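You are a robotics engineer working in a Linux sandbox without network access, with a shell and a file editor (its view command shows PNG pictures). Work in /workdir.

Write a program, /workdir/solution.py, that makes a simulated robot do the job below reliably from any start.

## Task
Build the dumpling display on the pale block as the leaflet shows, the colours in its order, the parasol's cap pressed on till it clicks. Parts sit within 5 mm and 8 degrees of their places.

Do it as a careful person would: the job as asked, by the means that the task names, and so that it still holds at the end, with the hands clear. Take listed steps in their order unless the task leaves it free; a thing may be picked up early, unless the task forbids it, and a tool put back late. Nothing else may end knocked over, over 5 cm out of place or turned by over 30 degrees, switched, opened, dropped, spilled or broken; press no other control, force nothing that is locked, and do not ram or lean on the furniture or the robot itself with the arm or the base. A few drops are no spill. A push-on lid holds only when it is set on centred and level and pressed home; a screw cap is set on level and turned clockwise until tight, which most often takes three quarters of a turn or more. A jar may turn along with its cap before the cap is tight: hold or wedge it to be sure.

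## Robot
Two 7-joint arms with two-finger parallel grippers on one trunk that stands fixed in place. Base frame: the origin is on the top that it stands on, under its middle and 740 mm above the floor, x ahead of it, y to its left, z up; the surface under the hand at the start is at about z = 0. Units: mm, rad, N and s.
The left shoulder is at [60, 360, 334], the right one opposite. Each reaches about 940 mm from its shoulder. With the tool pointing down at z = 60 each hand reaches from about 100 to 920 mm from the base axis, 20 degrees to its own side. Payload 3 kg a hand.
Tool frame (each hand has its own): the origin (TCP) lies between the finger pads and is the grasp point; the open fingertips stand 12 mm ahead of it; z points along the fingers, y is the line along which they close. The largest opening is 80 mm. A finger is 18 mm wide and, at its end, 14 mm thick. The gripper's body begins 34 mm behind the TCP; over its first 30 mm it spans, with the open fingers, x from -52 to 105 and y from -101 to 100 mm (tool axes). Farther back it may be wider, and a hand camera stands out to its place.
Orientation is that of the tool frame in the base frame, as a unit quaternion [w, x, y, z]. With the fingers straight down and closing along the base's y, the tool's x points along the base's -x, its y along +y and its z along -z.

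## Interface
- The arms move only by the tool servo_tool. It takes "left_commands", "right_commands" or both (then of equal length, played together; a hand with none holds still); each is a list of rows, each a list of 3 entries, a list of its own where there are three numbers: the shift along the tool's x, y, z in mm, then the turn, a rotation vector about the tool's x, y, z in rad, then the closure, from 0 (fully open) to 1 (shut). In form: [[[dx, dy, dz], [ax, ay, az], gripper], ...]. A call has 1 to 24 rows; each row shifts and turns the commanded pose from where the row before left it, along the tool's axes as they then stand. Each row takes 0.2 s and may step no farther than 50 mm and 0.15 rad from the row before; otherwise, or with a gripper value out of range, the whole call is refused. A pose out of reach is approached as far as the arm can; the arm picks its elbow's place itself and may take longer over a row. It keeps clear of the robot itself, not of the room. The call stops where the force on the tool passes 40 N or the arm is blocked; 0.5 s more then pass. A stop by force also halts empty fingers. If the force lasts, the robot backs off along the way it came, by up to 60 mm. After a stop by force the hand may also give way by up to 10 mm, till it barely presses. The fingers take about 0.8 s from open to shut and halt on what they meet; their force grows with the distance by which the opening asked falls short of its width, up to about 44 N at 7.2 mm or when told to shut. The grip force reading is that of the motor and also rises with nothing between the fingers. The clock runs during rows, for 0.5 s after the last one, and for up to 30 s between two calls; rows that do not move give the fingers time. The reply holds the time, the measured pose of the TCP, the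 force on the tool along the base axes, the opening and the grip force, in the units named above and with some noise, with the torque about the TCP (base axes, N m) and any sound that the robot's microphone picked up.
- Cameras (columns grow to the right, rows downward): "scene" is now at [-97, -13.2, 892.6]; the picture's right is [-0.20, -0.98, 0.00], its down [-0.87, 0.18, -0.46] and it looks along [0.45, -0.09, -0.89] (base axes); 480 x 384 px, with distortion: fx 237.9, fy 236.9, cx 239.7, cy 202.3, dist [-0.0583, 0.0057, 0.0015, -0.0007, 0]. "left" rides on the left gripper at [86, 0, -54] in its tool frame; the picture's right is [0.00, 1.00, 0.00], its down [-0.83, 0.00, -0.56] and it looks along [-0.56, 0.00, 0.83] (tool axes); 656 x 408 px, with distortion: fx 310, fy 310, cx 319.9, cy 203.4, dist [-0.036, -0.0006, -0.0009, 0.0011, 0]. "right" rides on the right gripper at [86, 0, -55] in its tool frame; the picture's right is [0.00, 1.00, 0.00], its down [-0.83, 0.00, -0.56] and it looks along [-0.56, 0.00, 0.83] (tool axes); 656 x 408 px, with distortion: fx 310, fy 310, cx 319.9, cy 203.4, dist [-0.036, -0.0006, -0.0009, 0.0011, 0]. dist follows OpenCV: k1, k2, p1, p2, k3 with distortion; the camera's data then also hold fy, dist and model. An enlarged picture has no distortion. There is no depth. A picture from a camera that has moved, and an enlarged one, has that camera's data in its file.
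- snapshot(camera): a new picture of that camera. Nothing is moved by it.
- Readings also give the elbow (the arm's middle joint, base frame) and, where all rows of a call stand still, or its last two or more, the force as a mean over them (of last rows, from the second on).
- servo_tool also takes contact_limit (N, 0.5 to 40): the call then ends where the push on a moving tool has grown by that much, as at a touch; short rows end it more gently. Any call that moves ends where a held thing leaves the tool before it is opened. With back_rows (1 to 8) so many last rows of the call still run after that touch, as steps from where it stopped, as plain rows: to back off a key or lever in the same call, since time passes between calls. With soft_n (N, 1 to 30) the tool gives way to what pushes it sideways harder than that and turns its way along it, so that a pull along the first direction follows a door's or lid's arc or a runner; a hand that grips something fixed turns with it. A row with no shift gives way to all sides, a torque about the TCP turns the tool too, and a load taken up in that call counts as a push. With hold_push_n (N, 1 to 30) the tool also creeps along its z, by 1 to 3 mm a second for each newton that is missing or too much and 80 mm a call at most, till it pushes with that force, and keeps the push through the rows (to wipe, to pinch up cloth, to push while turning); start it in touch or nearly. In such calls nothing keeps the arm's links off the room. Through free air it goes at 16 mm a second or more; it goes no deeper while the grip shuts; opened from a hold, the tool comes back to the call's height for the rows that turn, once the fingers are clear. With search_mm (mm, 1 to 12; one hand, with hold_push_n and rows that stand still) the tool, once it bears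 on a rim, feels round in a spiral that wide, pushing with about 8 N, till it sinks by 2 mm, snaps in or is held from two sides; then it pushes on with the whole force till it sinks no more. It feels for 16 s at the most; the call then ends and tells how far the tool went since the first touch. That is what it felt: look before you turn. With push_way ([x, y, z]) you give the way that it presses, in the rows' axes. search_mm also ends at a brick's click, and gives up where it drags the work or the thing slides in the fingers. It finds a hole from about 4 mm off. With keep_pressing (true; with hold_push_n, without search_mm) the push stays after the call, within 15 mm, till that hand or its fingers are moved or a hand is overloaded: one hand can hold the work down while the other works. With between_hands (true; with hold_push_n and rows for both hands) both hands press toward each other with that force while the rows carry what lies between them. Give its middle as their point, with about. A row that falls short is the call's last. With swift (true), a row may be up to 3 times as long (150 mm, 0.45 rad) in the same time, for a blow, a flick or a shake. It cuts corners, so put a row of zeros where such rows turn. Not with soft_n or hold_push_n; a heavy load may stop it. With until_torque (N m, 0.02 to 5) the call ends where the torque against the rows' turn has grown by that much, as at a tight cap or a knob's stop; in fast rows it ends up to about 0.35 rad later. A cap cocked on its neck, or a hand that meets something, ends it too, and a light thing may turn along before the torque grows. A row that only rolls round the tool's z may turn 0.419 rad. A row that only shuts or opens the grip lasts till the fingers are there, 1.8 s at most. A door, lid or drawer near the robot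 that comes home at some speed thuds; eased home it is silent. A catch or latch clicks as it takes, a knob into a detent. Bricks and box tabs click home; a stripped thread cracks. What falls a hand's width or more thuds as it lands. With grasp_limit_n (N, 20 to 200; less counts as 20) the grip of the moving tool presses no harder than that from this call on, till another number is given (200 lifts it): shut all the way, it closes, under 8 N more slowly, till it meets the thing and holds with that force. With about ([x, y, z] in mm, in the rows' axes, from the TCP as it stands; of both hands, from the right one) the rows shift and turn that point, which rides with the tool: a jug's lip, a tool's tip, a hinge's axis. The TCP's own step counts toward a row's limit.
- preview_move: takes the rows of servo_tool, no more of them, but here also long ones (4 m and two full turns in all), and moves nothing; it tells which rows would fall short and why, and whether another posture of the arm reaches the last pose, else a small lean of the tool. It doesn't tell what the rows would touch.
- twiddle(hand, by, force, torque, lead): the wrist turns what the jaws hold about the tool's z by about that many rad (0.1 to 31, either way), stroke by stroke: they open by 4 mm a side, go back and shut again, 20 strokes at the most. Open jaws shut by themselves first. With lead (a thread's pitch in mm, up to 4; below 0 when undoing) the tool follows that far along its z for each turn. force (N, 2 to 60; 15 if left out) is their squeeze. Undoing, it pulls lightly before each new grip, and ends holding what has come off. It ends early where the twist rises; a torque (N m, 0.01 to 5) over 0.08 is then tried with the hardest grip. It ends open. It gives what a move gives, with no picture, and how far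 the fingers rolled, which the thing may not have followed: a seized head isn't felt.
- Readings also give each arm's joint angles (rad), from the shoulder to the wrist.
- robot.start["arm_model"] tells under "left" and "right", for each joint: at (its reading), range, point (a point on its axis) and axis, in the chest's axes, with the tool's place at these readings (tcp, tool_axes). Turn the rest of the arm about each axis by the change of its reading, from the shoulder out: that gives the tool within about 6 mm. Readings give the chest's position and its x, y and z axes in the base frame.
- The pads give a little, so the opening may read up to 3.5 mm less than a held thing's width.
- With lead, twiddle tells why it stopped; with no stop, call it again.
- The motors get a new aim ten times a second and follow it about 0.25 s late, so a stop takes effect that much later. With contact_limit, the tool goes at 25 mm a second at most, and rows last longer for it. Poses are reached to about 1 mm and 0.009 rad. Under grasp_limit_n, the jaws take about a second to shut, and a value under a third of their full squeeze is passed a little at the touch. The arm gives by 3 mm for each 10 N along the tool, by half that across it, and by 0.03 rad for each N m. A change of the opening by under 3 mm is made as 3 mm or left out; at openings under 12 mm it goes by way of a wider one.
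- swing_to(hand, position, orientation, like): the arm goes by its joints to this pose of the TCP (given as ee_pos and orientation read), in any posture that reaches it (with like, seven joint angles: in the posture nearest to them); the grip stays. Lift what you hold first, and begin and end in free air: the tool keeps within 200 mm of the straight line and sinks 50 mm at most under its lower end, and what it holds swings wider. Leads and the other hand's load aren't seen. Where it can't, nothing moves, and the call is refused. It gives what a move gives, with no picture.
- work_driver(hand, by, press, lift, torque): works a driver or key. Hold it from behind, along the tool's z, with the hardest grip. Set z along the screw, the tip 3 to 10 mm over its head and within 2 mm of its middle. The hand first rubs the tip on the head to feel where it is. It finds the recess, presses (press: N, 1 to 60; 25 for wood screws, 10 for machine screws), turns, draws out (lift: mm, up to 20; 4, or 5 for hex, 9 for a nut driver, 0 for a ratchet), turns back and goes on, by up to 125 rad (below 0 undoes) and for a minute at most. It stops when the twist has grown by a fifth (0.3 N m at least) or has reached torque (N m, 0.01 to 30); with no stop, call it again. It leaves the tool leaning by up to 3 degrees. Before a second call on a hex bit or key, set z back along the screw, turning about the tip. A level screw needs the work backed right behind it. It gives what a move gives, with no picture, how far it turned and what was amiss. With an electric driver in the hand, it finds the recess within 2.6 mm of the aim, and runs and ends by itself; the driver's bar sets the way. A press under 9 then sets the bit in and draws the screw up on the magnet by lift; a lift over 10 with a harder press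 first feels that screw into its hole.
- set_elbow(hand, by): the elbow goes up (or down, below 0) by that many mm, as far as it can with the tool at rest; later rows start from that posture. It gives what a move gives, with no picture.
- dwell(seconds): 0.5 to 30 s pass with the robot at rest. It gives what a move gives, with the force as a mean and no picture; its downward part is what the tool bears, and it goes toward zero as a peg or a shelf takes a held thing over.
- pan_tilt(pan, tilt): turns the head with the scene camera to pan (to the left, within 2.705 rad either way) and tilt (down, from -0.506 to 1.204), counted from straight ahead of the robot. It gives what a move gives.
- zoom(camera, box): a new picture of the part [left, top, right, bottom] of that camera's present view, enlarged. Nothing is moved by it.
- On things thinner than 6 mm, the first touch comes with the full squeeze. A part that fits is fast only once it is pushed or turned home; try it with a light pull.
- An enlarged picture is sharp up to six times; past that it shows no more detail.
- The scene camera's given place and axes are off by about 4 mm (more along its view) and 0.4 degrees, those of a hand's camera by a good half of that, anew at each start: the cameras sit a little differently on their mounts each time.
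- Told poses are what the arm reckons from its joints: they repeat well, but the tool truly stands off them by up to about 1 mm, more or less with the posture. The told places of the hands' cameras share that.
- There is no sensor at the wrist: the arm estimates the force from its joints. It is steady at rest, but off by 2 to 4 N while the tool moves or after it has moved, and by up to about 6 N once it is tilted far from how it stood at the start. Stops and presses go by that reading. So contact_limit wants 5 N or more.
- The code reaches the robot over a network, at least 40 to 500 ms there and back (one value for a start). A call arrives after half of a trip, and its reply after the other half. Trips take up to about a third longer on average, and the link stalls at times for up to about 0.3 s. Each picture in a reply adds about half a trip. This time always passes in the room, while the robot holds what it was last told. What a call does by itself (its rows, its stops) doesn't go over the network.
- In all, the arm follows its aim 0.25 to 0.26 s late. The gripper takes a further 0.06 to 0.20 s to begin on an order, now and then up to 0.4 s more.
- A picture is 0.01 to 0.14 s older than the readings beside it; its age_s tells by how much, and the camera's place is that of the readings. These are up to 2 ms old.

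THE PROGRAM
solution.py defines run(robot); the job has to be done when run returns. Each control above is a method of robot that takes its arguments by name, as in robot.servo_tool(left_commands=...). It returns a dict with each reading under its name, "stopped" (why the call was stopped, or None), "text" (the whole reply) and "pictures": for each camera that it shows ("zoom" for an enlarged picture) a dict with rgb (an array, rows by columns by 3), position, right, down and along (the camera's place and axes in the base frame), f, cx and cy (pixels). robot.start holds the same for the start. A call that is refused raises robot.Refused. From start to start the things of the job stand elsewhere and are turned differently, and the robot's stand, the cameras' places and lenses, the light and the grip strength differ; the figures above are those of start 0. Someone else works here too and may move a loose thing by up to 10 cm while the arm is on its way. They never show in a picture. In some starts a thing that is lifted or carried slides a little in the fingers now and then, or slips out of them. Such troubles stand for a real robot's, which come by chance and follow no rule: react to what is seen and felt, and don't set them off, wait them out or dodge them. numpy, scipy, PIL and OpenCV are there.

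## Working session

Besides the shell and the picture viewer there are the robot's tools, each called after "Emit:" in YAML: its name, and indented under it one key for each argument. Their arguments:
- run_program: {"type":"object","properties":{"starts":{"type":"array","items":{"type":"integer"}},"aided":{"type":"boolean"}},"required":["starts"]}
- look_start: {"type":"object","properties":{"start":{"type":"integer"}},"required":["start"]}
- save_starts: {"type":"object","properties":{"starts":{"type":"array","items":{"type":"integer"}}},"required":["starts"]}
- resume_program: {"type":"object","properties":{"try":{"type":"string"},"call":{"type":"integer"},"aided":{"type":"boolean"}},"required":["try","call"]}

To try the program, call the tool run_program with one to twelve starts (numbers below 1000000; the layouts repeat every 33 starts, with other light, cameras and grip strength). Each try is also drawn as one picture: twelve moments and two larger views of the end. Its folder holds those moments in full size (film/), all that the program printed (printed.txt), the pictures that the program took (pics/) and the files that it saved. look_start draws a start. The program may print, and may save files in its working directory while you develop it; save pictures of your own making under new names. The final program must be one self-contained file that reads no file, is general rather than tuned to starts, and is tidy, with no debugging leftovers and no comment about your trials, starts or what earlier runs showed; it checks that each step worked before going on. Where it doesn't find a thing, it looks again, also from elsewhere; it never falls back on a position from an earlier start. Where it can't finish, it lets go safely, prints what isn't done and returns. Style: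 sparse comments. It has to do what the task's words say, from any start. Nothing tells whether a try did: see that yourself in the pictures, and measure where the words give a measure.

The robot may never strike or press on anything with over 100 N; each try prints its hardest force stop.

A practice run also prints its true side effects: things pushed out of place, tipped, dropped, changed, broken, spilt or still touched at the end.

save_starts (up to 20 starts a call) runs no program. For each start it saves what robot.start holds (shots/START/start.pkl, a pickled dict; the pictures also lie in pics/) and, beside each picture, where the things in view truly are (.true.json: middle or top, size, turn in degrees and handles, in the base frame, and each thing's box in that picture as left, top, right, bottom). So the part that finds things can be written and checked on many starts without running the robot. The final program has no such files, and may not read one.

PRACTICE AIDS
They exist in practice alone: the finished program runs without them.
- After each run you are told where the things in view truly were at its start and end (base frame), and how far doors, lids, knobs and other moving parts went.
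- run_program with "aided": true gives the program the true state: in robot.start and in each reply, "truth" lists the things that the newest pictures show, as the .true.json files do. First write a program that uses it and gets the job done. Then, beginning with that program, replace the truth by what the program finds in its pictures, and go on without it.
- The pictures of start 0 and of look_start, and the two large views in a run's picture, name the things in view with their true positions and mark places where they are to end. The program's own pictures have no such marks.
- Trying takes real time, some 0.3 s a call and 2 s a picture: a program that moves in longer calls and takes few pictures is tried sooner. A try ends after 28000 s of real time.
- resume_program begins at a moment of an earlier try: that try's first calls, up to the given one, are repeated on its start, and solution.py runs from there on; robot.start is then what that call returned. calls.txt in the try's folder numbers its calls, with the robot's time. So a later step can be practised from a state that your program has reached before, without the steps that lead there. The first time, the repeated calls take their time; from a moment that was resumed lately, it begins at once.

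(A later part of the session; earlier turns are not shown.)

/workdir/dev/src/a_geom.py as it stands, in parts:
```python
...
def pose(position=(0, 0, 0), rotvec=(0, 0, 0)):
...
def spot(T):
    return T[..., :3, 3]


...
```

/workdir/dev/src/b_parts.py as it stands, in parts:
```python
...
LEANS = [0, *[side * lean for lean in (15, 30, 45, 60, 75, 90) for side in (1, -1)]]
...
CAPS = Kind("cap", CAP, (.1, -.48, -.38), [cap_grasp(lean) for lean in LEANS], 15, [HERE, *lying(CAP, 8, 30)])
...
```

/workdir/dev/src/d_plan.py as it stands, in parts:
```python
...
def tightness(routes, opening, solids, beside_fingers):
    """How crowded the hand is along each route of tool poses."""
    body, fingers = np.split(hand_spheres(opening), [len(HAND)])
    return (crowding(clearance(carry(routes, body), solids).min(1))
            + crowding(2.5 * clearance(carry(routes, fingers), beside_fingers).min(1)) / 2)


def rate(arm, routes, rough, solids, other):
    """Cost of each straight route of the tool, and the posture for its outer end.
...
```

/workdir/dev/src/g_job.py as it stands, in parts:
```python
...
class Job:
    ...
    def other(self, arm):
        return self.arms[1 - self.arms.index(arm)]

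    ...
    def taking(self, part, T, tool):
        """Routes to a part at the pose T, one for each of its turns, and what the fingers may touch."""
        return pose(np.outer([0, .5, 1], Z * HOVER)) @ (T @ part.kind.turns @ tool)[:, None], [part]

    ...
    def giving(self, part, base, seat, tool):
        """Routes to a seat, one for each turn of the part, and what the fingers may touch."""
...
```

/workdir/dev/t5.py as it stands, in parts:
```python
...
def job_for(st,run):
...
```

```bash
cd /workdir; cat dev/src/e_vision.py dev/src/f_find.py
```

```text
# ---------------------------------------------------------------- vision

CAMERA = shift(86, 0, -54.5) @ spin(Y, -34.2) @ spin(Z, 90)
FINGER_PIECES = [np.array(list(itertools.product((-9.5, 9.5), (0, 15), (-8, 11)))),
                 np.array([(x, y, z) for x in (-11.5, 11.5) for y, z in ((7, -8), (17, -8), (14, -27), (28, -27))]),
                 np.array(list(itertools.product((-12, 12), (0, 28), (-36, -26))))]


class View:
    """A picture with its camera, and the fingers that stand in it."""

    def __init__(self, picture, arm=None):
        self.rgb = np.ascontiguousarray(picture["rgb"], np.uint8)
        self.size = np.array(self.rgb.shape[1::-1])
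        axes = np.transpose([picture["right"], picture["down"], picture["along"]])
        self.told = pose(picture["position"], Rotation.from_matrix(axes).as_rotvec())
        self.focal = np.array([picture["f"], picture.get("fy", picture["f"])], float)
        self.middle = np.array([picture["cx"], picture["cy"]], float)
        self.lens = np.array(picture.get("dist", np.zeros(5)), float)
        self.image = cv2.GaussianBlur(self.rgb.astype(np.float32), (0, 0), .7)
        self.logs = np.log(self.image + 6)
        self.slopes = {}
        self.grain = max(.06, float(np.median(np.sqrt(self.tensor(0)[..., [0, 2]].sum(2)))))
        self.arm, self.fingers = arm, []
        if arm:
            self.tool = arm.pose
            self.fingers = [apply(arm.pose, (piece + Y * arm.width / 2) * [1, side, 1])
                            for piece in FINGER_PIECES for side in (1, -1)]
        self.place(arm.mount if arm else np.zeros(6))

    def place(self, mount):
        self.camera = self.told @ pose(mount[:3], mount[3:])
        self.eye = spot(self.camera)

    def project(self, points):
        v = (np.asarray(points, float) - self.eye) @ self.camera[:3, :3]
        depth = np.maximum(v[..., 2], 1)
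        x, y = v[..., 0] / depth, v[..., 1] / depth
        r = np.minimum(x * x + y * y, 2.5)
        k1, k2, p1, p2, k3 = self.lens
        gain = 1 + r * (k1 + r * (k2 + r * k3))
        bent = [x * gain + 2 * p1 * x * y + p2 * (r + 2 * x * x), y * gain + p1 * (r + 2 * y * y) + 2 * p2 * x * y]
        return np.clip(np.stack(bent, -1) * self.focal + self.middle, -2e4, 2e4)

    def sample(self, image, uv):
        flat = np.resize(uv.astype(np.float32), (uv.size // 2000 + 1, 1000, 2))
        values = cv2.remap(image, flat, None, cv2.INTER_LINEAR, borderMode=cv2.BORDER_REPLICATE)
        return values.reshape(-1, *image.shape[2:])[:uv.size // 2].reshape(uv.shape[:-1] + image.shape[2:])

    def hull(self, points):
        return cv2.convexHull(self.project(points).astype(np.float32), returnPoints=False)[:, 0]

    def open_parts(self, pieces=(), margin=2):
        """A map that is 1 where neither the fingers nor these convex pieces are in the way."""
        free = np.ones(self.rgb.shape[:2], np.uint8)
        for piece in [*self.fingers, *pieces]:
            if ((piece - self.eye) @ self.camera[:3, 2]).min() > 5:
                cv2.fillConvexPoly(free, self.project(piece)[self.hull(piece)].round().astype(np.int32), 0)
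        free[[0, -1]] = free[:, [0, -1]] = 0
        return cv2.erode(free, np.ones((2 * margin + 1,) * 2, np.uint8)).astype(np.float32)

    def tensor(self, blur):
        if blur not in self.slopes:
            image = np.sqrt((cv2.GaussianBlur(self.image, (0, 0), blur) if blur else self.image) + 6)
            du, dv = (cv2.Sobel(image, cv2.CV_32F, a, 1 - a) * (1 + blur) / 8 for a in (1, 0))
            self.slopes[blur] = np.stack([(du * du).sum(2), (du * dv).sum(2), (dv * dv).sum(2)], -1)
        return self.slopes[blur]

    def edginess(self, uv, normals, blur):
        """From 0 to 1: how clearly an edge with these normals runs through these pixels."""
        a, b, c = np.moveaxis(self.sample(self.tensor(blur), uv), -1, 0)
        u, v = normals[..., 0], normals[..., 1]
        across = np.maximum(a * u * u + 2 * b * u * v + c * v * v, 0)
        strength = np.maximum(np.sqrt(across) - np.sqrt(np.maximum(a + c - across, 0)), 0)
        return strength / (strength + 3 * self.grain)

    def edges(self, uv, normals, reach):
        """The offset of the best edge along each normal, and how far it is to be trusted."""
        offsets = np.arange(-reach - 1, reach + 1.1, .5)
        lines = uv[:, None] + normals[:, None] * offsets[:, None]
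        along = normals[:, None, ::-1] * [1, -1]
        profile = sum(self.sample(self.image, lines + along * k) for k in (-1.5, 0, 1.5)) / 3
        slope = norm((profile[:, 2:] - profile[:, :-2]) / (2 * np.sqrt(profile.mean(1, keepdims=True) + 6)), axis=2)
        before, here, after = slope[:, :-2], slope[:, 1:-1], slope[:, 2:]
        offsets = offsets[2:-2]
        merit = here * ((here >= before) & (here > after))
        pick = np.arange(len(uv)), np.argmax(np.sqrt(merit) * np.exp(-.7 * (offsets / reach) ** 2), 1)
        shifted = (before - after)[pick] / np.minimum((before - 2 * here + after)[pick], -1e-6) / 4
        return offsets[pick[1]] + np.clip(shifted, -.5, .5), merit[pick] ** 2 / (merit[pick] ** 2 + (2 * self.grain) ** 2)


class Outline:
    """Points, in a shape's own frame, on those of its edges that a view shows."""

    def __init__(self, view, figure, T, free, floor=-np.inf):
        self.view = view
        eye = apply(inv(T), view.eye)
        loops = [hull[view.hull(apply(T, hull))] for hull in figure.hulls]
        loops += [mark for mark, facing in figure.marks if unit(eye - mark.mean(0)) @ facing > .15]
        rows = [np.zeros((0, 7))]
        for k, loop in enumerate(loops):
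            uv, sides = view.project(apply(T, loop)), np.roll(loop, -1, 0) - loop
            run = np.r_[0, np.cumsum(np.minimum(norm(np.roll(uv, -1, 0) - uv, axis=1), 900))]
            side, share = np.divmod(np.interp(np.arange(1.5, run[-1], max(3, run[-1] / 200)), run, np.arange(len(run))), 1)
            side = side.astype(int)
            rows.append(np.c_[loop[side] + sides[side] * share[:, None], unit(sides[side]), np.full(len(side), k)])
        rows = np.vstack(rows)
        places = apply(T, rows[:, :3])
        rows = rows[(view.sample(free, view.project(places)) > .5) & (places[:, 2] > floor)]
        rows = rows[~figure.hides(rows[:, :3], eye)]
        self.points, self.outer = rows[:, :3], rows[:, 6] < len(figure.hulls)
        self.pixels = self.seen_at(T)
        self.normals = unit(view.project(apply(T, self.points + .05 * rows[:, 3:6])) - self.pixels)[:, ::-1] * [1, -1]
        sort = (np.arctan2(*self.normals.T) / np.pi * 4).round().astype(int) % 8 + 8 * rows[:, 6].astype(int)
        self.weights = np.bincount(sort, minlength=1)[sort] ** -.5

    def seen_at(self, T):
        return self.view.project(apply(T, self.points))

    def slide(self, T):
        return ((self.seen_at(T) - self.pixels) * self.normals).sum(-1)


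def robust_step(slopes, offsets, trust, so_far, reach):
    """Least squares in units of the prior's spread, paying ever less heed to stray edges."""
    step = np.zeros(slopes.shape[1])
    for scale in np.geomspace(reach, max(.6, reach / 4), 5):
        weighted = slopes.T * trust / (1 + ((offsets - slopes @ step) / scale) ** 2) ** 2
        step = np.linalg.solve(weighted @ slopes + np.eye(len(step)), weighted @ offsets - so_far)
    return step


def locate(view, figure, guess, spread, frame=None, behind=(), floor=-np.inf):
    """Fits a figure to the edges in a view; gives its pose and the share of its outline that was found.

    spread: how far the guess may be off (shift, then turn in rad) along the axes of frame.
    """
    frame = guess if frame is None else frame
    spread, local = np.array(spread, float), inv(frame) @ guess
    free = view.open_parts(behind)

    def moved(x):
        return frame @ pose(x[..., :3] * spread[:3], x[..., 3:6] * spread[3:]) @ local

    def refine(x):
        x = np.r_[x, 0]
        for reach in (3, 2, 1.5):
            line = Outline(view, figure, moved(x), free, floor)
            if len(line.points) < 8:
                return guess, 0., -1
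            offsets, trust = view.edges(line.pixels, line.normals, reach)
            slopes = np.c_[line.slide(moved(x + .01 * np.eye(7)[:6])).T * 100, line.outer * .5]
            offsets = offsets - slopes[:, 6] * x[6]
            step = robust_step(slopes, offsets, trust, x, reach)
            x = x + step
        support = np.average(trust * np.exp(-.5 * ((offsets - slopes @ step) / .7) ** 2), weights=line.weights)
        return moved(x), support, support - .004 * x @ x

    line = Outline(view, figure, guess, free, floor)
    if len(line.points) < 8:
        return guess, 0.
    some = np.linspace(0, len(line.points) - 1, min(110, len(line.points))).astype(int)
    swing = norm(line.seen_at(moved(np.eye(6))) - line.pixels, axis=2).mean(1) + 1e-6
    rng = np.random.default_rng(0)
    tries = rng.normal(size=(2500, 6)) * 1.3 * (spread > 0)
    for blur in (8, 4, 2, 1, 0):
        if blur > max(2, swing.max() / 4):
            continue
        pixels = view.project(apply(moved(tries), line.points[some]))
        merit = np.average(view.edginess(pixels, line.normals[some], blur), 1, line.weights[some])
        order = np.argsort(.004 * (tries ** 2).sum(1) - merit)[:200]
        apart = cdist(*[pixels[order].reshape(len(order), -1)] * 2) > (1.5 + blur) * np.sqrt(len(some))
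        best = [0]
        for i in range(len(order)):
            if len(best) < min(3 + 4 * blur, 11) and apart[i, best].all():
                best.append(i)
        tries = tries[order[best]]
        if blur:
            scatter = np.minimum(.4, .7 * blur / swing) * (spread > 0)
            tries = np.vstack([tries, (tries + rng.normal(size=(90, 1, 6)) * scatter).reshape(-1, 6)])
    return max((refine(x) for x in tries), key=lambda fit: fit[2])[:2]


def calibrate(views, block):
    """Finds how the hand cameras sit on their mounts, and the block, from several views of it."""
    arms = list(dict.fromkeys(view.arm for view in views))
    spread = np.r_[10, 10, .5, .05, np.tile([3, 3, 3, .005, .005, .005], len(arms))]

    def arrange(x):
        x = x * spread
        for arm, mount in zip(arms, x[4:].reshape(-1, 6)):
            arm.mount = mount
        for view in views:
            view.place(view.arm.mount)
        return block @ pose(x[:3], Z * x[3])

    arrange(np.zeros(len(spread)))
    fits = [locate(view, BLOCK, block, (8, 8, 3, .004, .004, .015)) for view in views]
    fits = [(view, Outline(view, BLOCK, T, view.open_parts())) for view, (T, support) in zip(views, fits) if support > .4]
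    if any(sum(view.arm is arm for view, _ in fits) < 2 for arm in arms):
        raise Trouble("the hand cameras do not see the block")
    x = np.zeros(len(spread))
    for reach in (30, 10, 4, 2, 1.5):
        found = [view.edges(line.pixels, line.normals, 1.5) for view, line in fits]

        def slides(x):
            T = arrange(x)
            return np.concatenate([line.slide(T) for _, line in fits])

        now = slides(x)
        slopes = np.transpose([slides(x + .01 * e) - now for e in np.eye(len(x))]) * 100
        offsets, trust = np.hstack(found)
        x = x + robust_step(slopes, offsets - now, trust * .1, x, reach)
    return arrange(x)


# ---------------------------------------------------------------- finding things

TABLE = (70, 720), (-700, 620)


def table_grid(step, area=TABLE):
    return np.stack(np.meshgrid(*[np.arange(*span, step) for span in area], [0], indexing="ij"), -1)[:, :, 0]


def peaks(merits, places, apart, count):
    """Indices of the places with the best merits, no two of them near each other."""
    merits, best = merits.copy(), []
    while len(best) < count and len(merits) and merits.max() > 0:
        best.append(merits.argmax())
        merits[norm(places - places[best[-1]], axis=1) < apart] = 0
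    return best


def contrasts(views, mix, face, places, yaws, gap):
    """For each place and yaw, how much a flat face stands out from its surroundings in a mix of the colours."""
    sides = np.roll(face, -1, 0) - face
    inward = unit(np.cross(np.cross(sides[0], sides[1]), sides))[:, None]
    border = face[:, None] + sides[:, None] * np.linspace(.1, .9, 6)[:, None]
    probes = np.stack([border + gap * inward, border - gap * inward])
    merits = np.zeros((len(places), len(yaws)))
    for view in views:
        layers = np.dstack([cv2.GaussianBlur(view.logs @ np.float32(mix), (0, 0), gap / 8), view.open_parts()])
        for merit, yaw in zip(merits.T, yaws):
            inner, outer = view.sample(layers, view.project(places[:, None, None] + apply(spin(Z, yaw), probes)[:, None]))
            contrast = (np.tanh(2.5 * (inner - outer)[..., 0]) * (inner * outer)[..., 1]).mean(2)
            merit += contrast.mean(1) + .5 * contrast.min(1)
    return merits


FIXTURE_LOOKS = {
    "block": ((0, 1, 0), rectangle(360, 96, DECK), np.arange(-102, -77, 6)),
    "leaflet": ((-1, 0, 1.6), PAGE, np.arange(-18, 19, 6)),
    "tray": ((-1, 0, 0), rectangle(198, 262, 10), np.arange(-130, -49, 8)),
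    "rack": ((-2, 0, 1), rectangle(186, 118, DECK * .6), np.arange(-138, -41, 8))}


def find_fixture(views, name, figure, others):
    """Where a fixture stands in wide views, clear of the others (shape, pose); None if it does not show."""
    mix, face, yaws = FIXTURE_LOOKS[name]
    places = table_grid(14).reshape(-1, 3)
    for shape, T in others:
        places = places[(np.abs(apply(inv(T), places)) > shape.corners[0].max(0) + 40)[:, :2].any(1)]
    merits = contrasts(views, mix, face, places, yaws, 12)
    fits = []
    for i in peaks(merits.max(1) - max(.4, .6 * merits.max()), places, 60, 4):
        near = places[i] + table_grid(3, [(-15, 16)] * 2).reshape(-1, 3)
        turns = yaws[merits[i].argmax()] + np.arange(-6, 7, 1.5)
        fine = contrasts(views, mix, face, near, turns, 6)
        j, k = np.unravel_index(fine.argmax(), fine.shape)
        for view in views[1:]:
            T, support = locate(view, figure, pose(near[j]) @ spin(Z, turns[k]), (12, 12, 0, 0, 0, .06),
                                floor=FIXTURES[name].length - 3)
            fits.append(((support - .3) * fine.max(), T))
    score, T = max(fits, key=lambda fit: fit[0], default=(0, None))
    return T if score > .05 else None


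def find_wall(views, way, distances, spans, behind):
    """How far off a wall stands in this direction, from the dark line at its foot."""
    strip = np.multiply.outer(distances, way)[:, None] + np.multiply.outer(spans, np.abs(np.cross(way, Z)))
    dips = []
    for view in views:
        shade, free = np.moveaxis(view.sample(np.dstack([view.logs[..., 1], view.open_parts(behind)]),
                                              view.project(strip)), 2, 0)
        dips.append((np.minimum(shade[:-8], shade[8:]) - shade[4:-4]) * free[:-8] * free[8:])
    depth = np.clip(dips, -.1, .3).sum((0, 2))
    return distances[4 + depth.argmax()]


def tints(logs):
    return logs @ np.float32([[1, 0, 0], [-1, -1, 1], [0, 1, 0]])


def table_tint(view):
    return np.median(view.sample(tints(view.logs), view.project(table_grid(10, ((150, 520), (-480, 480))))), (0, 1))


TINT_SPREAD = np.float32([.17, .25, .4])


def tint_gap(view, logs, tint):
    return norm((tints(logs) - view.arm.table_tint - np.float32(tint)) / TINT_SPREAD, axis=-1)


def core(shape, points):
    return points * [.55, .55, .8] + Z * shape.length * .1


def has_tint(view, kind, T, behind=()):
    """Whether the part at this pose has its kind's tint, and no dumpling of another colour is more like it."""
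    line = Outline(view, kind.shape, T, view.open_parts(behind))
    if line.outer.sum() < 8:
        return False
    logs = np.median(view.sample(view.logs, view.project(apply(T, core(kind.shape, line.points[line.outer])))), 0)
    rivals = [rival for rival in DUMPLINGS.values() if rival.shape is kind.shape]
    return tint_gap(view, logs, kind.tint) <= min([3, *[tint_gap(view, logs, rival.tint) for rival in rivals]])


def scan(view, kind, places, behind):
    """Likely spots of a loose part in a view from above: for each its merit and its likeliest poses."""
    like = np.exp(-.5 * tint_gap(view, view.logs, kind.tint) ** 2) * view.open_parts(behind, 0)
    middle = apply(kind.rests[0], Z * kind.shape.length / 2)
    places = places[view.sample(cv2.dilate(like, np.ones((9, 9))), view.project(places + middle)) > .25]
    merits = np.zeros((len(places), len(kind.rests)))
    for merit, rest in zip(merits.T, kind.rests):
        line = Outline(view, kind.shape, pose(view.eye * [1, 1, 0]) @ rest, np.ones_like(like))
        some = np.flatnonzero(line.outer)[::max(1, line.outer.sum() // 20)]
        rim, inside = (view.project(places[:, None] + apply(rest, points))
                       for points in (line.points[some], core(kind.shape, line.points[some])))
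        merit += view.edginess(rim, line.normals[some], 0).mean(1) ** 2 * view.sample(like, inside).mean(1)
    best = peaks(merits.max(1) - .015, places, max(22, kind.shape.length / 2), 8)
    return [(merits[i].max(), [pose(places[i]) @ kind.rests[j] for j in np.argsort(-merits[i])[:13]]) for i in best]
```

```bash
cd /workdir; cat dev/rec.py dev/fake.py dev/lib.py dev/ed.py; echo ------; cat dev/t5.py; echo -----; cat dev/t4.py | head -60; ls /tmp/fix.pkl /tmp/t.py; ls; ls runs 2>/dev/null | tail
```

```text
# ---- dev only
import pickle, time
class Rec:
    def __init__(s, robot):
        s.robot = robot; s.start = robot.start; s.Refused = robot.Refused; s.log = []; s.t0 = time.time()
    def __getattr__(s, name):
        def call(**kw):
            t = time.time()
            try:
                r = getattr(s.robot, name)(**kw)
            except s.robot.Refused as e:
                s.log.append((name, kw, str(e), time.time() - t)); raise
            c = dict(r); c['pictures'] = {k: dict(v, rgb=cv2.imencode('.png', v['rgb'])[1]) for k, v in r.get('pictures', {}).items()}
            s.log.append((name, kw, c, time.time() - t))
            return r
        return call
    def save(s):
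        pickle.dump((s.start, s.log), open('log.pkl', 'wb'))
        print('calls', len(s.log), 'real', round(time.time() - s.t0), 'in calls', round(sum(l[3] for l in s.log)))
import pickle,numpy as np
from scipy.spatial.transform import Rotation
class Fake:
    """kinematic stand-in, to catch coding slips before a real try"""
    class Refused(Exception): pass
    def __init__(s,S,start):
        s.S=S; s.start=start; s.state=dict(start); s.arms={k:S.Arm(s,k) for k in ('left','right')}
    def put(s,side,T,q):
        x,y,z,w=Rotation.from_matrix(T[:3,:3]).as_quat()
        s.state.update({side+'_ee_pos':T[:3,3].tolist(),side+'_orientation':[w,x,y,z],side+'_joint angles':list(q),'pictures':{}}); s.arms[side].read(s.state)
    def servo_tool(s,**k):
        for side,a in s.arms.items():
            for d,w,g in k.get(side+'_commands',[]):
                T=a.pose@s.S.pose(d,w); q,ok=a.solve(T[None],a.q[None],5)
                if not ok[0] or a.slack(q)[0]<.03: print('FAKE short',side,T[:3,3],q)
                s.state[side+'_gripper_width']=80*(1-g); s.put(side,T,q[0])
        return dict(s.state,pictures={})
    def swing_to(s,hand,position,orientation,like):
        w,x,y,z=orientation; s.put(hand,s.S.pose(position,Rotation.from_quat([x,y,z,w]).as_rotvec()),like); return dict(s.state)
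    def snapshot(s,**k): return dict(pictures={})
    zoom=snapshot
import sys,glob,pickle,time,json,types
sys.path.insert(0,'/workdir/dev')
for f in sorted(glob.glob('/workdir/dev/src/[a-z]_*.py')): exec(compile(open(f).read(),f,'exec'))
from mont import mont
np.set_printoptions(precision=2,suppress=True,linewidth=170)
class Rb:
    def __init__(s,start): s.start=start
def views_of(run,start=None):
    s,log=pickle.load(open(glob.glob(f'/workdir/runs/{run:03d}_start{"*" if start is None else start}/log.pkl')[0],'rb'))[:2]
    arms={k:Arm(Rb(s),k) for k in('left','right')}; V={}
    for i,(n,k,r,t) in enumerate(log):
        if isinstance(r,str): continue
        if 'left_ee_pos' in r:
            for a in arms.values(): a.read(r)
        for c,p in r['pictures'].items():
            V[i+1]=(dict(p,rgb=cv2.imdecode(p['rgb'],1)),k.get('camera'),{k:(a.pose,a.width) for k,a in arms.items()},c)
    def get(i):
        p,cam,st,c=V[i]; a=arms.get(cam)
        if a: a.pose,a.width=st[cam]
        return View(p,a)
    return get,V,arms,log
def show(v,items,k=2,box=None,gamma=.7,mask=False):
    im=(255*(v.rgb[:,:,::-1]/255.)**gamma).astype(np.uint8)
    if mask: im[v.open_parts()<.5]//=2
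    im=cv2.resize(im,None,fx=k,fy=k,interpolation=cv2.INTER_CUBIC); U=[]
    for sh,T in items:
        l=Outline(v,sh,T,v.open_parts()); U.append(l.pixels)
        for u in l.pixels: cv2.circle(im,tuple(np.round((u+.5)*k-.5).astype(int)),1 if k>1 else 0,(0,255,0),-1)
    if box=='auto':
        U=np.vstack(U); 
        if not len(U): return im
        box=[*np.maximum(U.min(0)-25,0),*(U.max(0)+25)]
    if box is not None: b=(np.array(box)*k).astype(int); im=im[b[1]:b[3],b[0]:b[2]]
    return im
def six(T): return np.r_[spot(T),np.degrees(rotvec_of(T))]
def topdown(v,z=10,s=2.4,X0=760,X1=20,Y0=300,Y1=-760):
    y,x=np.meshgrid(np.arange(Y0,Y1,-s),np.arange(X0,X1,-s)); P=np.stack([x,y,x*0+z],-1)
    return v.sample(v.rgb,v.project(P))[:,:,::-1].copy(), (lambda p:(int((Y0-p[1])/s),int((X0-p[0])/s)))
SURV=[4,5,8,10,11,14,17,20,26,28,30]
A,B,C,D,E_,F,G=[f'/workdir/dev/src/{n}.py' for n in 'a_geom b_parts c_arm d_plan e_vision f_find g_job'.split()]
def sub(f,a,b,new):
    s=open(f).read(); i=s.index(a); j=s.index(b,i) if b else len(s); open(f,'w').write(s[:i]+new+s[j:])
def rep(f,a,new):
    s=open(f).read(); assert a in s,(f,a); open(f,'w').write(s.replace(a,new))
------
# offline planning over surveyed layouts
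import sys; sys.path.insert(0,'/workdir')
from dev.t4 import *
FF=pickle.load(open('/tmp/fix.pkl','rb'))
def job_for(st,run):
    get,V,arms,log=views_of(run,st); tr,th=truth(st,log); F=FF[st]
    r=Rb(pickle.load(open(f'shots/{st}/start.pkl','rb'))); j=Job(r)
    for a in j.arms: a.read([x for n,k,x,t in log if n=='swing_to'][-1]); a.parked=a.outline(a.q)
    for t in j.fixtures: t.seat=F[t.name]
    back=F['block'][0,3]+388; side=F['wall']; j.walls=back,side
    j.room=[box(HERE,4000,4000,-100,0),box(shift(back+195),400,4000,0,2000),box(shift(0,-side-195),4000,400,0,2000),*ROBOT]
    B=[t for t in th if 'dump' in t['name']]
    for p in j.parts:
        if p.shape is DUMPLING: t=next(t for t in B if t['name']==p.name); B.remove(t); p.seat=shift(*t['centre'][:2],4)
    j.canopy.seat=F['canopy']; j.cap.seat=F['cap']
    if j.cap.seat[2,2]>.9: j.cap.seat=j.cap.seat@CAPS.rests[3]
    return j
def name(g): z=g.tool[:3,2]; return f"{np.degrees(np.arcsin(-g.tool[2,0])) if abs(z[2])>.01 else -90*np.sign(g.tool[2,0]):.0f}"+('e' if g.width==40 else '')
if __name__=='__main__':
  for st in map(int,sys.argv[1:]):
    j=job_for(st,14 if st<3 else 15); t0=time.time(); print(st,end=': ')
    for p in j.parts:
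        Ts=[p.pose]+([p.pose@shift(z=10)@spin(Y,180)@shift(z=-10)] if p is j.cap else [])
        for T in Ts:
            c,a,g=j.choose(p,T,*p.home); print(f"{p.name[:2] if not p.shape is DUMPLING else ''}{a.side[0].upper() if a else '-'}{name(g) if g else ''}:{c:.0f}",end=' ')
        p.base,p.seat=p.home
    print(round(time.time()-t0),'s',flush=True)
-----
import sys; sys.path.insert(0,'/workdir')
from dev.lib import *
import dev.lib as lib
RK={0:(405,-361,372,-492,-104),1:(372,-170,374,-305,-89),2:(425,-355,420,-490,-92),4:(406,-268,408,-403,-89),5:(288,-326,290,-461,-89),8:(407,-362,399,-496,-93),10:(344,-340,350,-475,-87),11:(221,-278,236,-412,-84),14:(334,-322,325,-457,-94),17:(255,-203,261,-338,-88),20:(440,-265,380,-386,-117),26:(400,-228,391,-362,-94),28:(339,-304,416,-415,-55),30:(388,-193,342,-320,-110)}
def truth(st,log):
    th=[t for n,k,r,_ in log if n=='snapshot' and k['camera']=='scene' for t in r['truth']]
    for f in glob.glob(f'shots/{st}/pics/*.true.json'): th+=[t for t in json.load(open(f))['things'] if 'stick' not in t['name'] and 'dump' not in t['name']]
    S=[t for t in th if 'stick' in t['name']]; B=[t for t in th if 'dump' in t['name']]
    x0,y0,x1,y1,yaw=RK[st]; rack=pose(((x0+x1)/2,(y0+y1)/2,0))@spin(Z,yaw)@shift(0,32)
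    tray=pose(np.mean([t['centre'] for t in B],0)*[1,1,0]+(0 if len(B)==12 else np.nan))@spin(Z,B[0]['yaw'])
    out=dict(rack=rack,tray=tray)
    for t in th:
        if 'leaflet' in t['name']: out['leaflet']=pose(np.array(t['centre'])*[1,1,0])@spin(Z,t['yaw']+90)
    return out,th
if __name__=='__main__':
  F={}
  for run,st in [(14,0),(14,1),(14,2)]+[(15,s) for s in SURV]:
    get,V,arms,log=views_of(run,st); vs=[get(i) for i in (5,6,7)]
    t=time.time(); DEBUG.clear(); f=find_fixtures(vs); F[st]=f; tr,th=truth(st,log)
    print(st,round(time.time()-t,1),*[f"{n[:2]} {m:.1f} {np.round(s,1)}"+(f" err{six(inv(tr[n])@f[n])[[0,1,5]].round(0)}" if n in tr and n in f else '') for n,m,s in DEBUG],sep=' | ')
    for t in th:
        if t['name'] in('blue sign','parasol pole') and 0: print('    ',t['name'],apply(inv(tr['rack']),t['centre']))
  pickle.dump(F,open('/tmp/fix.pkl','wb'))
/tmp/fix.pkl
/tmp/t.py
dev
pics
runs
shots
solution.py
start0
015_start11
015_start14
015_start17
015_start20
015_start26
015_start28
015_start30
015_start4
015_start5
015_start8
```

```bash
cd /workdir; cat > /tmp/c1.py <<'EOF'
import sys; sys.path.insert(0,'/workdir')
from dev.t5 import *
for st in [0,1,4,5,8]:
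    j=job_for(st,14 if st<3 else 15)
    for p in j.parts[:-1]: p.base,p.seat=p.home
    p=j.cap; print(st,'cap',six(p.pose)[:3],p.pose[:3,2],'pole',spot(j.pole.pose),'block',six(j.block.pose))
    solids=j.solids([p]); T=p.pose; own=[(T@a,h) for a,h in p.shape.solids]
    for g,l in zip(CAPS.grasps,LEANS):
        out=[]
        for (routes,mates),room in ((j.taking(p,T,g.tool),solids+own),(j.giving(p,*p.home,g.tool),solids)):
            r=tightness(routes,g.opening,room,j.solids(mates))
            out.append((round(r.min(),1),[round(rate(a,routes,r,room,j.other(a).parked)[0].min(),1) for a in j.arms]))
        print('  ',l,[(float(a),[float(x) for x in b]) for a,b in out])
EOF
python3 - < /tmp/c1.py
```

```text
0 cap [ 540.   -326.34    8.  ] [-0.5  -0.87  0.  ] pole [ 376.43 -249.99   10.  ] block [359.2  -98.9    0.    -0.    -0.   -90.29]
   0 [(inf, [inf, inf]), (0.0, [0.4, 1.6])]
   15 [(inf, [inf, inf]), (0.0, [0.5, 0.8])]
   -15 [(inf, [inf, inf]), (0.0, [0.4, 0.4])]
   30 [(inf, [inf, inf]), (0.0, [0.6, 0.8])]
   -30 [(inf, [inf, inf]), (0.0, [0.4, 0.3])]
   45 [(inf, [inf, inf]), (0.0, [0.8, 0.9])]
   -45 [(inf, [inf, inf]), (0.0, [0.5, 0.3])]
   60 [(3.4, [inf, 4.3]), (0.0, [0.9, 0.9])]
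   -60 [(inf, [inf, inf]), (0.0, [0.5, 0.2])]
   75 [(inf, [inf, inf]), (0.8, [1.8, 1.8])]
   -75 [(inf, [inf, inf]), (0.0, [0.7, 0.2])]
   90 [(inf, [inf, inf]), (inf, [inf, inf])]
   -90 [(2.1, [inf, 2.9]), (4.3, [5.2, 4.6])]
1 cap [ 581.34 -205.      8.  ] [ 0.87 -0.5   0.  ] pole [376.16 -99.43  10.  ] block [357.87  51.54   0.     0.     0.   -89.89]
   0 [(inf, [inf, inf]), (0.0, [0.5, 0.5])]
   15 [(inf, [inf, inf]), (0.0, [0.6, 0.6])]
   -15 [(inf, [inf, inf]), (0.0, [0.4, 0.4])]
   30 [(inf, [inf, inf]), (0.0, [0.7, 0.8])]
   -30 [(inf, [inf, inf]), (0.0, [0.3, 0.3])]
   45 [(inf, [inf, inf]), (0.0, [0.9, 0.9])]
   -45 [(inf, [inf, inf]), (0.0, [0.3, 0.2])]
   60 [(inf, [inf, inf]), (0.0, [0.9, 0.9])]
   -60 [(inf, [inf, inf]), (0.0, [0.4, 0.2])]
   75 [(inf, [inf, inf]), (0.8, [1.8, 1.7])]
   -75 [(inf, [inf, inf]), (0.0, [0.5, 0.2])]
   90 [(inf, [inf, inf]), (inf, [inf, inf])]
   -90 [(inf, [inf, inf]), (4.3, [5.0, 4.6])]
4 cap [ 245.   -376.16    8.  ] [-0.5   0.87  0.  ] pole [ 374.12 -144.78   10.  ] block [356.87   6.31   0.    -0.    -0.   -90.28]
   0 [(inf, [inf, inf]), (0.0, [0.4, 0.5])]
   15 [(inf, [inf, inf]), (0.0, [0.5, 0.7])]
   -15 [(inf, [inf, inf]), (0.0, [0.3, 0.3])]
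   30 [(inf, [inf, inf]), (0.0, [0.7, 0.8])]
   -30 [(inf, [inf, inf]), (0.0, [0.3, 0.3])]
   45 [(inf, [inf, inf]), (0.0, [0.9, 0.9])]
   -45 [(inf, [inf, inf]), (0.0, [0.4, 0.2])]
   60 [(inf, [inf, inf]), (0.0, [0.9, 0.9])]
   -60 [(inf, [inf, inf]), (0.0, [0.4, 0.2])]
   75 [(inf, [inf, inf]), (0.8, [1.8, 1.7])]
   -75 [(inf, [inf, inf]), (0.0, [0.6, 0.3])]
   90 [(2.7, [4.4, inf]), (inf, [inf, inf])]
   -90 [(2.7, [5.9, inf]), (4.3, [5.0, 4.6])]
5 cap [ 385.  -142.5    8. ] [ 1. -0.  0.] pole [ 327.71 -199.29   10.  ] block [309.61 -48.31   0.     0.     0.   -89.96]
   0 [(inf, [inf, inf]), (0.0, [0.4, 2.3])]
   15 [(inf, [inf, inf]), (0.0, [0.5, 1.0])]
   -15 [(inf, [inf, inf]), (0.0, [0.3, 0.4])]
   30 [(inf, [inf, inf]), (0.0, [0.7, 0.9])]
   -30 [(inf, [inf, inf]), (0.0, [0.3, 0.3])]
   45 [(inf, [inf, inf]), (0.0, [0.9, 0.9])]
   -45 [(inf, [inf, inf]), (0.0, [0.4, 0.2])]
   60 [(inf, [inf, inf]), (0.0, [0.9, 1.0])]
   -60 [(inf, [inf, inf]), (0.0, [0.5, 0.2])]
   75 [(inf, [inf, inf]), (0.8, [1.8, 1.7])]
   -75 [(inf, [inf, inf]), (0.0, [0.6, 0.2])]
   90 [(inf, [inf, inf]), (inf, [inf, inf])]
   -90 [(inf, [inf, inf]), (4.3, [5.1, 4.6])]
8 cap [ 338.84 -342.5     8.  ] [ 0.87 -0.5   0.  ] pole [ 379.16 -245.29   10.  ] block [360.99 -94.31   0.     0.     0.   -89.94]
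   0 [(inf, [inf, inf]), (0.0, [0.4, 1.4])]
   15 [(inf, [inf, inf]), (0.0, [0.5, 0.8])]
   -15 [(inf, [inf, inf]), (0.0, [0.3, 0.3])]
   30 [(inf, [inf, inf]), (0.0, [0.6, 0.8])]
   -30 [(inf, [inf, inf]), (0.0, [0.4, 0.3])]
   45 [(inf, [inf, inf]), (0.0, [0.8, 0.9])]
   -45 [(inf, [inf, inf]), (0.0, [0.5, 0.2])]
   60 [(inf, [inf, inf]), (0.0, [0.9, 0.9])]
   -60 [(inf, [inf, inf]), (0.0, [0.5, 0.2])]
   75 [(inf, [inf, inf]), (0.8, [1.8, 1.8])]
   -75 [(inf, [inf, inf]), (0.0, [0.7, 0.2])]
   90 [(inf, [inf, inf]), (inf, [inf, inf])]
   -90 [(inf, [inf, inf]), (4.3, [5.2, 4.6])]
```

```bash
cd /workdir; ls dev; cat dev/probe2.py | head -120; ls runs/013*; cat runs/013*/printed.txt | tail -40
```

```text
base0.py
ed.py
fake.py
lib.py
mont.py
probe1.py
probe2.py
rec.py
src
survey1.py
t1.py
t2.py
t3.py
t4.py
t5.py
vis0.py
np.set_printoptions(precision=1,suppress=True)
def run(robot):
    s=pickle.load(open('/workdir/shots/3/start.pkl','rb'))
    r=Rec(robot); r.start=dict(s,**robot.start)
    try: go(r)
    finally: r.save()
def say(a,tag):
    print(len(a.robot.log),tag,'t',a.reply['t'],spot(a.pose),'w',a.width,'F',a.force,(a.reply['stopped'] or '')[:90], [l for l in a.reply['text'].split('\n') if 'sound' in l or 'heard' in l or 'click' in l])
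def shot(a,P=None,k=3):
    a.robot.snapshot(camera=a.side)
    if P is not None:
        v=apply(inv(a.pose),P)-[86,0,-54.5]; v=np.array([[0,1,0],[-.826,0,-.563],[-.563,0,.826]])@v
        u=v[:2]/v[2]*310+[320,203]; w=np.array([328,204])/k; u=np.clip(u,w,[656,408]-w)
        a.robot.zoom(camera=a.side,box=[int(x) for x in (*(u-w),*(u+w))])
block=shift(360,-95)@spin(Z,-90); rack=shift(415,-437)@spin(Z,-81)
W=dict(room=[box(np.eye(4),3000,3000,-100,0),box(shift(0,-790),3000,220,0,2000),box(shift(830),220,3000,0,2000),box(shift(-30),200,130,0,1000),box(shift(601,-83),200,430,0,265),drum(shift(60,360),80,0,140),drum(shift(60,-360),80,0,140)],
 block=[box(block,360,96,0,32)],rack=[box(rack,180,110,0,32)],sign=SIGN.solids(rack@RACK_SIGN),pole=POLE.solids(rack@RACK_POLE),canopy=CANOPY.solids(shift(230,-71)))
for k in (1,2,3): W[k]=STICK.solids(rack@RACK_STICKS[k]@spin(X,1.6))
def solids(*skip): return [s for k,v in W.items() if k not in skip for s in v]
def oth(a):
    o=ARMS[1-ARMS.index(a)]; return np.vstack([o.spheres(o.q),carry(o.pose,hand_spheres(80))])
def goto(a,works,rise,opening,load=NO_LOAD,skip=(),bias=0):
    works=np.array(works); routes=np.stack([shift(z=h)@works for h in (0,rise/2,rise)],1)
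    t=time.time(); c,q=rate(a,routes,hand_spheres(opening),solids(*skip),oth(a),bias); i=c.argmin(); assert np.isfinite(c[i])
    way=find_way(a,q[i],np.vstack([hand_spheres(opening),load]),solids(*skip) if len(load) else solids(),oth(a)); print('plan',i,c[i].round(2),q[i].round(2),len(way),round(time.time()-t,1))
    for w in way[:-1]: a.swing(a.tcp(w),w)
    a.swing(routes[i,-1],q[i]); return works[i]
def pick(a,name,shape,T,grasps,opening,rise=100):
    a.open(opening); G=goto(a,grasps,rise,opening,skip=(name,)); shot(a,spot(G))
    a.slide(shift(z=30)@G); a.slide(G,step=8,contact_limit=10); say(a,'down'); a.open(0); say(a,'shut')
    inh=inv(a.pose)@T; a.slide(shift(z=30)@a.pose,step=6); say(a,'out'); a.slide(shift(z=90)@a.pose); del W[name]
    return inh,carry(inh,shape.spheres())
def go(r):
    global ARMS
    ARMS=L,R=Arm(r,'left'),Arm(r,'right'); R.closure=1
    P=R.pose
    R.slide(shift(z=-32)@P,step=2,contact_limit=18); say(R,'in18'); shot(R,(360,-7,32),5)
    for off,opt in (((1,0),{}),((0,-1.5),{}),((0,1),dict(soft_n=4))):
        R.slide(shift(*off,0)@P,step=10); say(R,'up')
        R.slide(shift(*off,-32)@P,step=2,contact_limit=18,**opt); say(R,f'in {off} {opt}')
    R.open(24); R.slide(shift(z=80)@R.pose); W[0]=STICK.solids(block@STICK_SLOTS[0])
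    goto(R,[tool_pose((430,-380,620))],1,36)
    T=shift(260,-209,8)@spin(Z,-91)@spin(Y,90)@shift(z=-10); W['cap']=CAP.solids(T)
    inh,load=pick(L,'cap',CAP,T,[tool_pose((260,-211,15),89,10)],36)
    ci,cl=inh,load; goto(L,[tool_pose((430,380,620))],1,16)
    T=rack@RACK_POLE
    inh,load=pick(R,'pole',POLE,T,[tool_pose(apply(T,[0,0,168]),y) for y in (0,15,-15)],26)
    D=block@POLE_HOLE
    G=goto(R,[D@spin(Z,y)@inv(inh) for y in range(0,360,15)],40,8,load); shot(R,spot(D)+Z*35,4)
    R.slide(shift(z=26)@G); R.slide(shift(z=-6)@G,step=2,contact_limit=18); say(R,'pole in'); print(apply(R.pose,spot(inh)))
    R.open(26); R.slide(shift(z=80)@R.pose); shot(R,spot(D)+Z*170); W['pole']=POLE.solids(D)
    # canopy
    T=shift(230,-71)
    inh,load=pick(R,'canopy',CANOPY,T,[tool_pose((230,-71,34),y) for y in range(0,360,15)],36)
    C=D@shift(z=COLLAR-18)
    G=goto(R,[C@spin(Z,y)@inv(inh) for y in range(0,360,15)],90,16,load); shot(R,spot(R.pose),2)
    H=shift(z=110)@G@shift(-60); R.slide(H); shot(R,spot(D)+Z*170); R.slide(shift(z=110)@G,shift(z=40)@G)
    R.slide(shift(z=-8)@G,step=2,contact_limit=8); say(R,'canopy on'); print(apply(R.pose,spot(inh))); shot(R)
    R.open(36); R.slide(shift(z=80)@R.pose); shot(R,spot(D)+Z*170); W['canopy']=CANOPY.solids(C)
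    goto(R,[tool_pose((430,-380,620))],1,36)
    # cap
    inh,load=ci,cl
    C=D@shift(z=172)
    G=goto(L,[C@spin(Z,y)@inv(inh) for y in range(0,360,15)],45,16,load); shot(L,spot(L.pose),3)
    L.slide(shift(z=18)@G); shot(L,spot(L.pose),3); print('ready',len(r.log))
    L.slide(shift(z=-6)@G,step=2,contact_limit=8); say(L,'cap on'); print(apply(L.pose,spot(inh))); shot(L,spot(L.pose),3)
    L.slide(shift(z=-12)@G,step=1.5,contact_limit=30); say(L,'cap pressed'); print(apply(L.pose,spot(inh))); print(L.reply['text'][-300:]); shot(L,spot(L.pose),3)
    L.open(36); L.slide(shift(z=60)@L.pose); shot(L,spot(D)+Z*180)
calls.txt
film
film.png
log.pkl
pics
printed.txt
solution.py
4 up t 35.2 [361.5  -8.2 166.9] w 3.2 F [ 1.6  0.1 -0.7]  []
5 in (1, 0) {} t 39.1 [361.2  -6.4 140.7] w 3.2 F [ 0.6 -1.4 13.3]  []
6 up t 40.3 [359.9  -9.9 161.5] w 3.2 F [ 1.7  0.5 -1.4]  []
7 in (0, -1.5) {} t 43.6 [361.8  -7.2 140.7] w 3.2 F [ 0.6 -0.8 13.3]  []
8 up t 44.8 [360.2  -7.2 161.2] w 3.2 F [ 1.8  0.8 -1.4]  []
9 in (0, 1) {'soft_n': 4} t 48.1 [361.9  -6.3 140.7] w 3.2 F [ 0.3 -1.8 13.3]  []
plan 0 0.36 [-0.1 -0.5  0.1  1.8  0.   1.8 -0.1] 1 0.3
plan 0 8.17 [ 0.8  0.6  0.5  1.9 -0.4  1.  -3.2] 2 0.3
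19 down t 63.9 [ 259.8 -211.6   16.4] w 35.8 F [1.8 2.3 1. ]  []
20 shut t 64.8 [ 259.8 -211.6   16.2] w 15.0 F [ 0.6  2.7 -0.5]  []
21 out t 66.3 [ 259.5 -211.2   45.5] w 15.0 F [ 1.3  1.4 -3.3]  []
plan 0 0.96 [-0.1 -0.5  0.1  1.8  0.   1.8 -0.1] 2 0.2
plan 1 0.28 [-0.3 -0.3  0.   2.6  0.   0.9 -0.6] 1 0.2
30 down t 79.9 [ 453.8 -477.7  177.5] w 27.2 F [ 0.3 -0.1 -0.8]  []
31 shut t 81.1 [ 453.8 -477.7  177.5] w 5.0 F [ 0.2 -0.2 -0.7]  []
32 out t 82.8 [ 453.3 -477.8  207.7] w 5.0 F [ 2.1  0.2 -2. ]  []
plan 4 1.51 [ 0.3 -0.5 -0.   2.9  0.   0.7 -0.8] 2 0.3
39 pole in t 91.6 [ 378.8 -245.   177.2] w 5.2 F [ 1.1 -0.7 14.5]  []
[ 380.1 -245.4    9.7]
plan 5 1.97 [ 1.1 -0.2 -0.1  2.9 -0.   0.4 -0.2] 1 0.4
49 down t 100.6 [230.2 -71.   33.5] w 36.3 F [ 1.4 -0.4 -1.7]  []
50 shut t 101.5 [230.2 -71.   33.4] w 16.0 F [ 1.6 -0.3 -1.6]  []
51 out t 103.0 [229.7 -71.3  63.6] w 16.0 F [ 0.5  0.1 -1.8]  []
plan 6 5.46 [ 0.3 -0.6 -0.   2.8 -0.   0.9 -1. ] 2 0.4
61 canopy on t 115.0 [ 378.  -245.9  179.2] w 16.0 F [ 1.8  0.6 -0.1] stopped in row 24 (right hand): the force on the tool changed by as much as was asked; the []
[ 377.8 -245.9  145.8]
plan 0 0.34 [-0.1 -0.5  0.1  1.8  0.   1.8 -0.1] 1 0.2
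plan 5 5.64 [ 0.9  0.5  0.4  2.  -2.   1.2 -0.7] 2 0.3
ready 74
75 cap on t 128.6 [ 370.7 -243.7  197.2] w 14.8 F [0.1 0.5 0. ] stopped in row 12 (left hand): the force on the tool changed by as much as was asked; the  ['heard: snap']
[ 378.6 -245.7  184.6]
78 cap pressed t 131.3 [ 371.  -246.7  196.1] w 14.8 F [-1.2  3.3 24. ]  []
[ 379.2 -248.7  183.6]
es: [-0.115, -0.469, 0.042, 1.791, 0.016, 1.822, -0.075]
right_elbow: [-7.9, -349.0, 653.1]
left joints allow a turn about the tool's z of: [2.967, -3.142]
chest position: [-0.1, 0.1, 334.2]
chest axes: [[1.0, 0.0, 0.0003], [0.0, 1.0, -0.0002], [-0.0003, 0.0002, 1.0]]
head pan, tilt: [-0.152, 1.059]
calls 84 real 197 in calls 195
```

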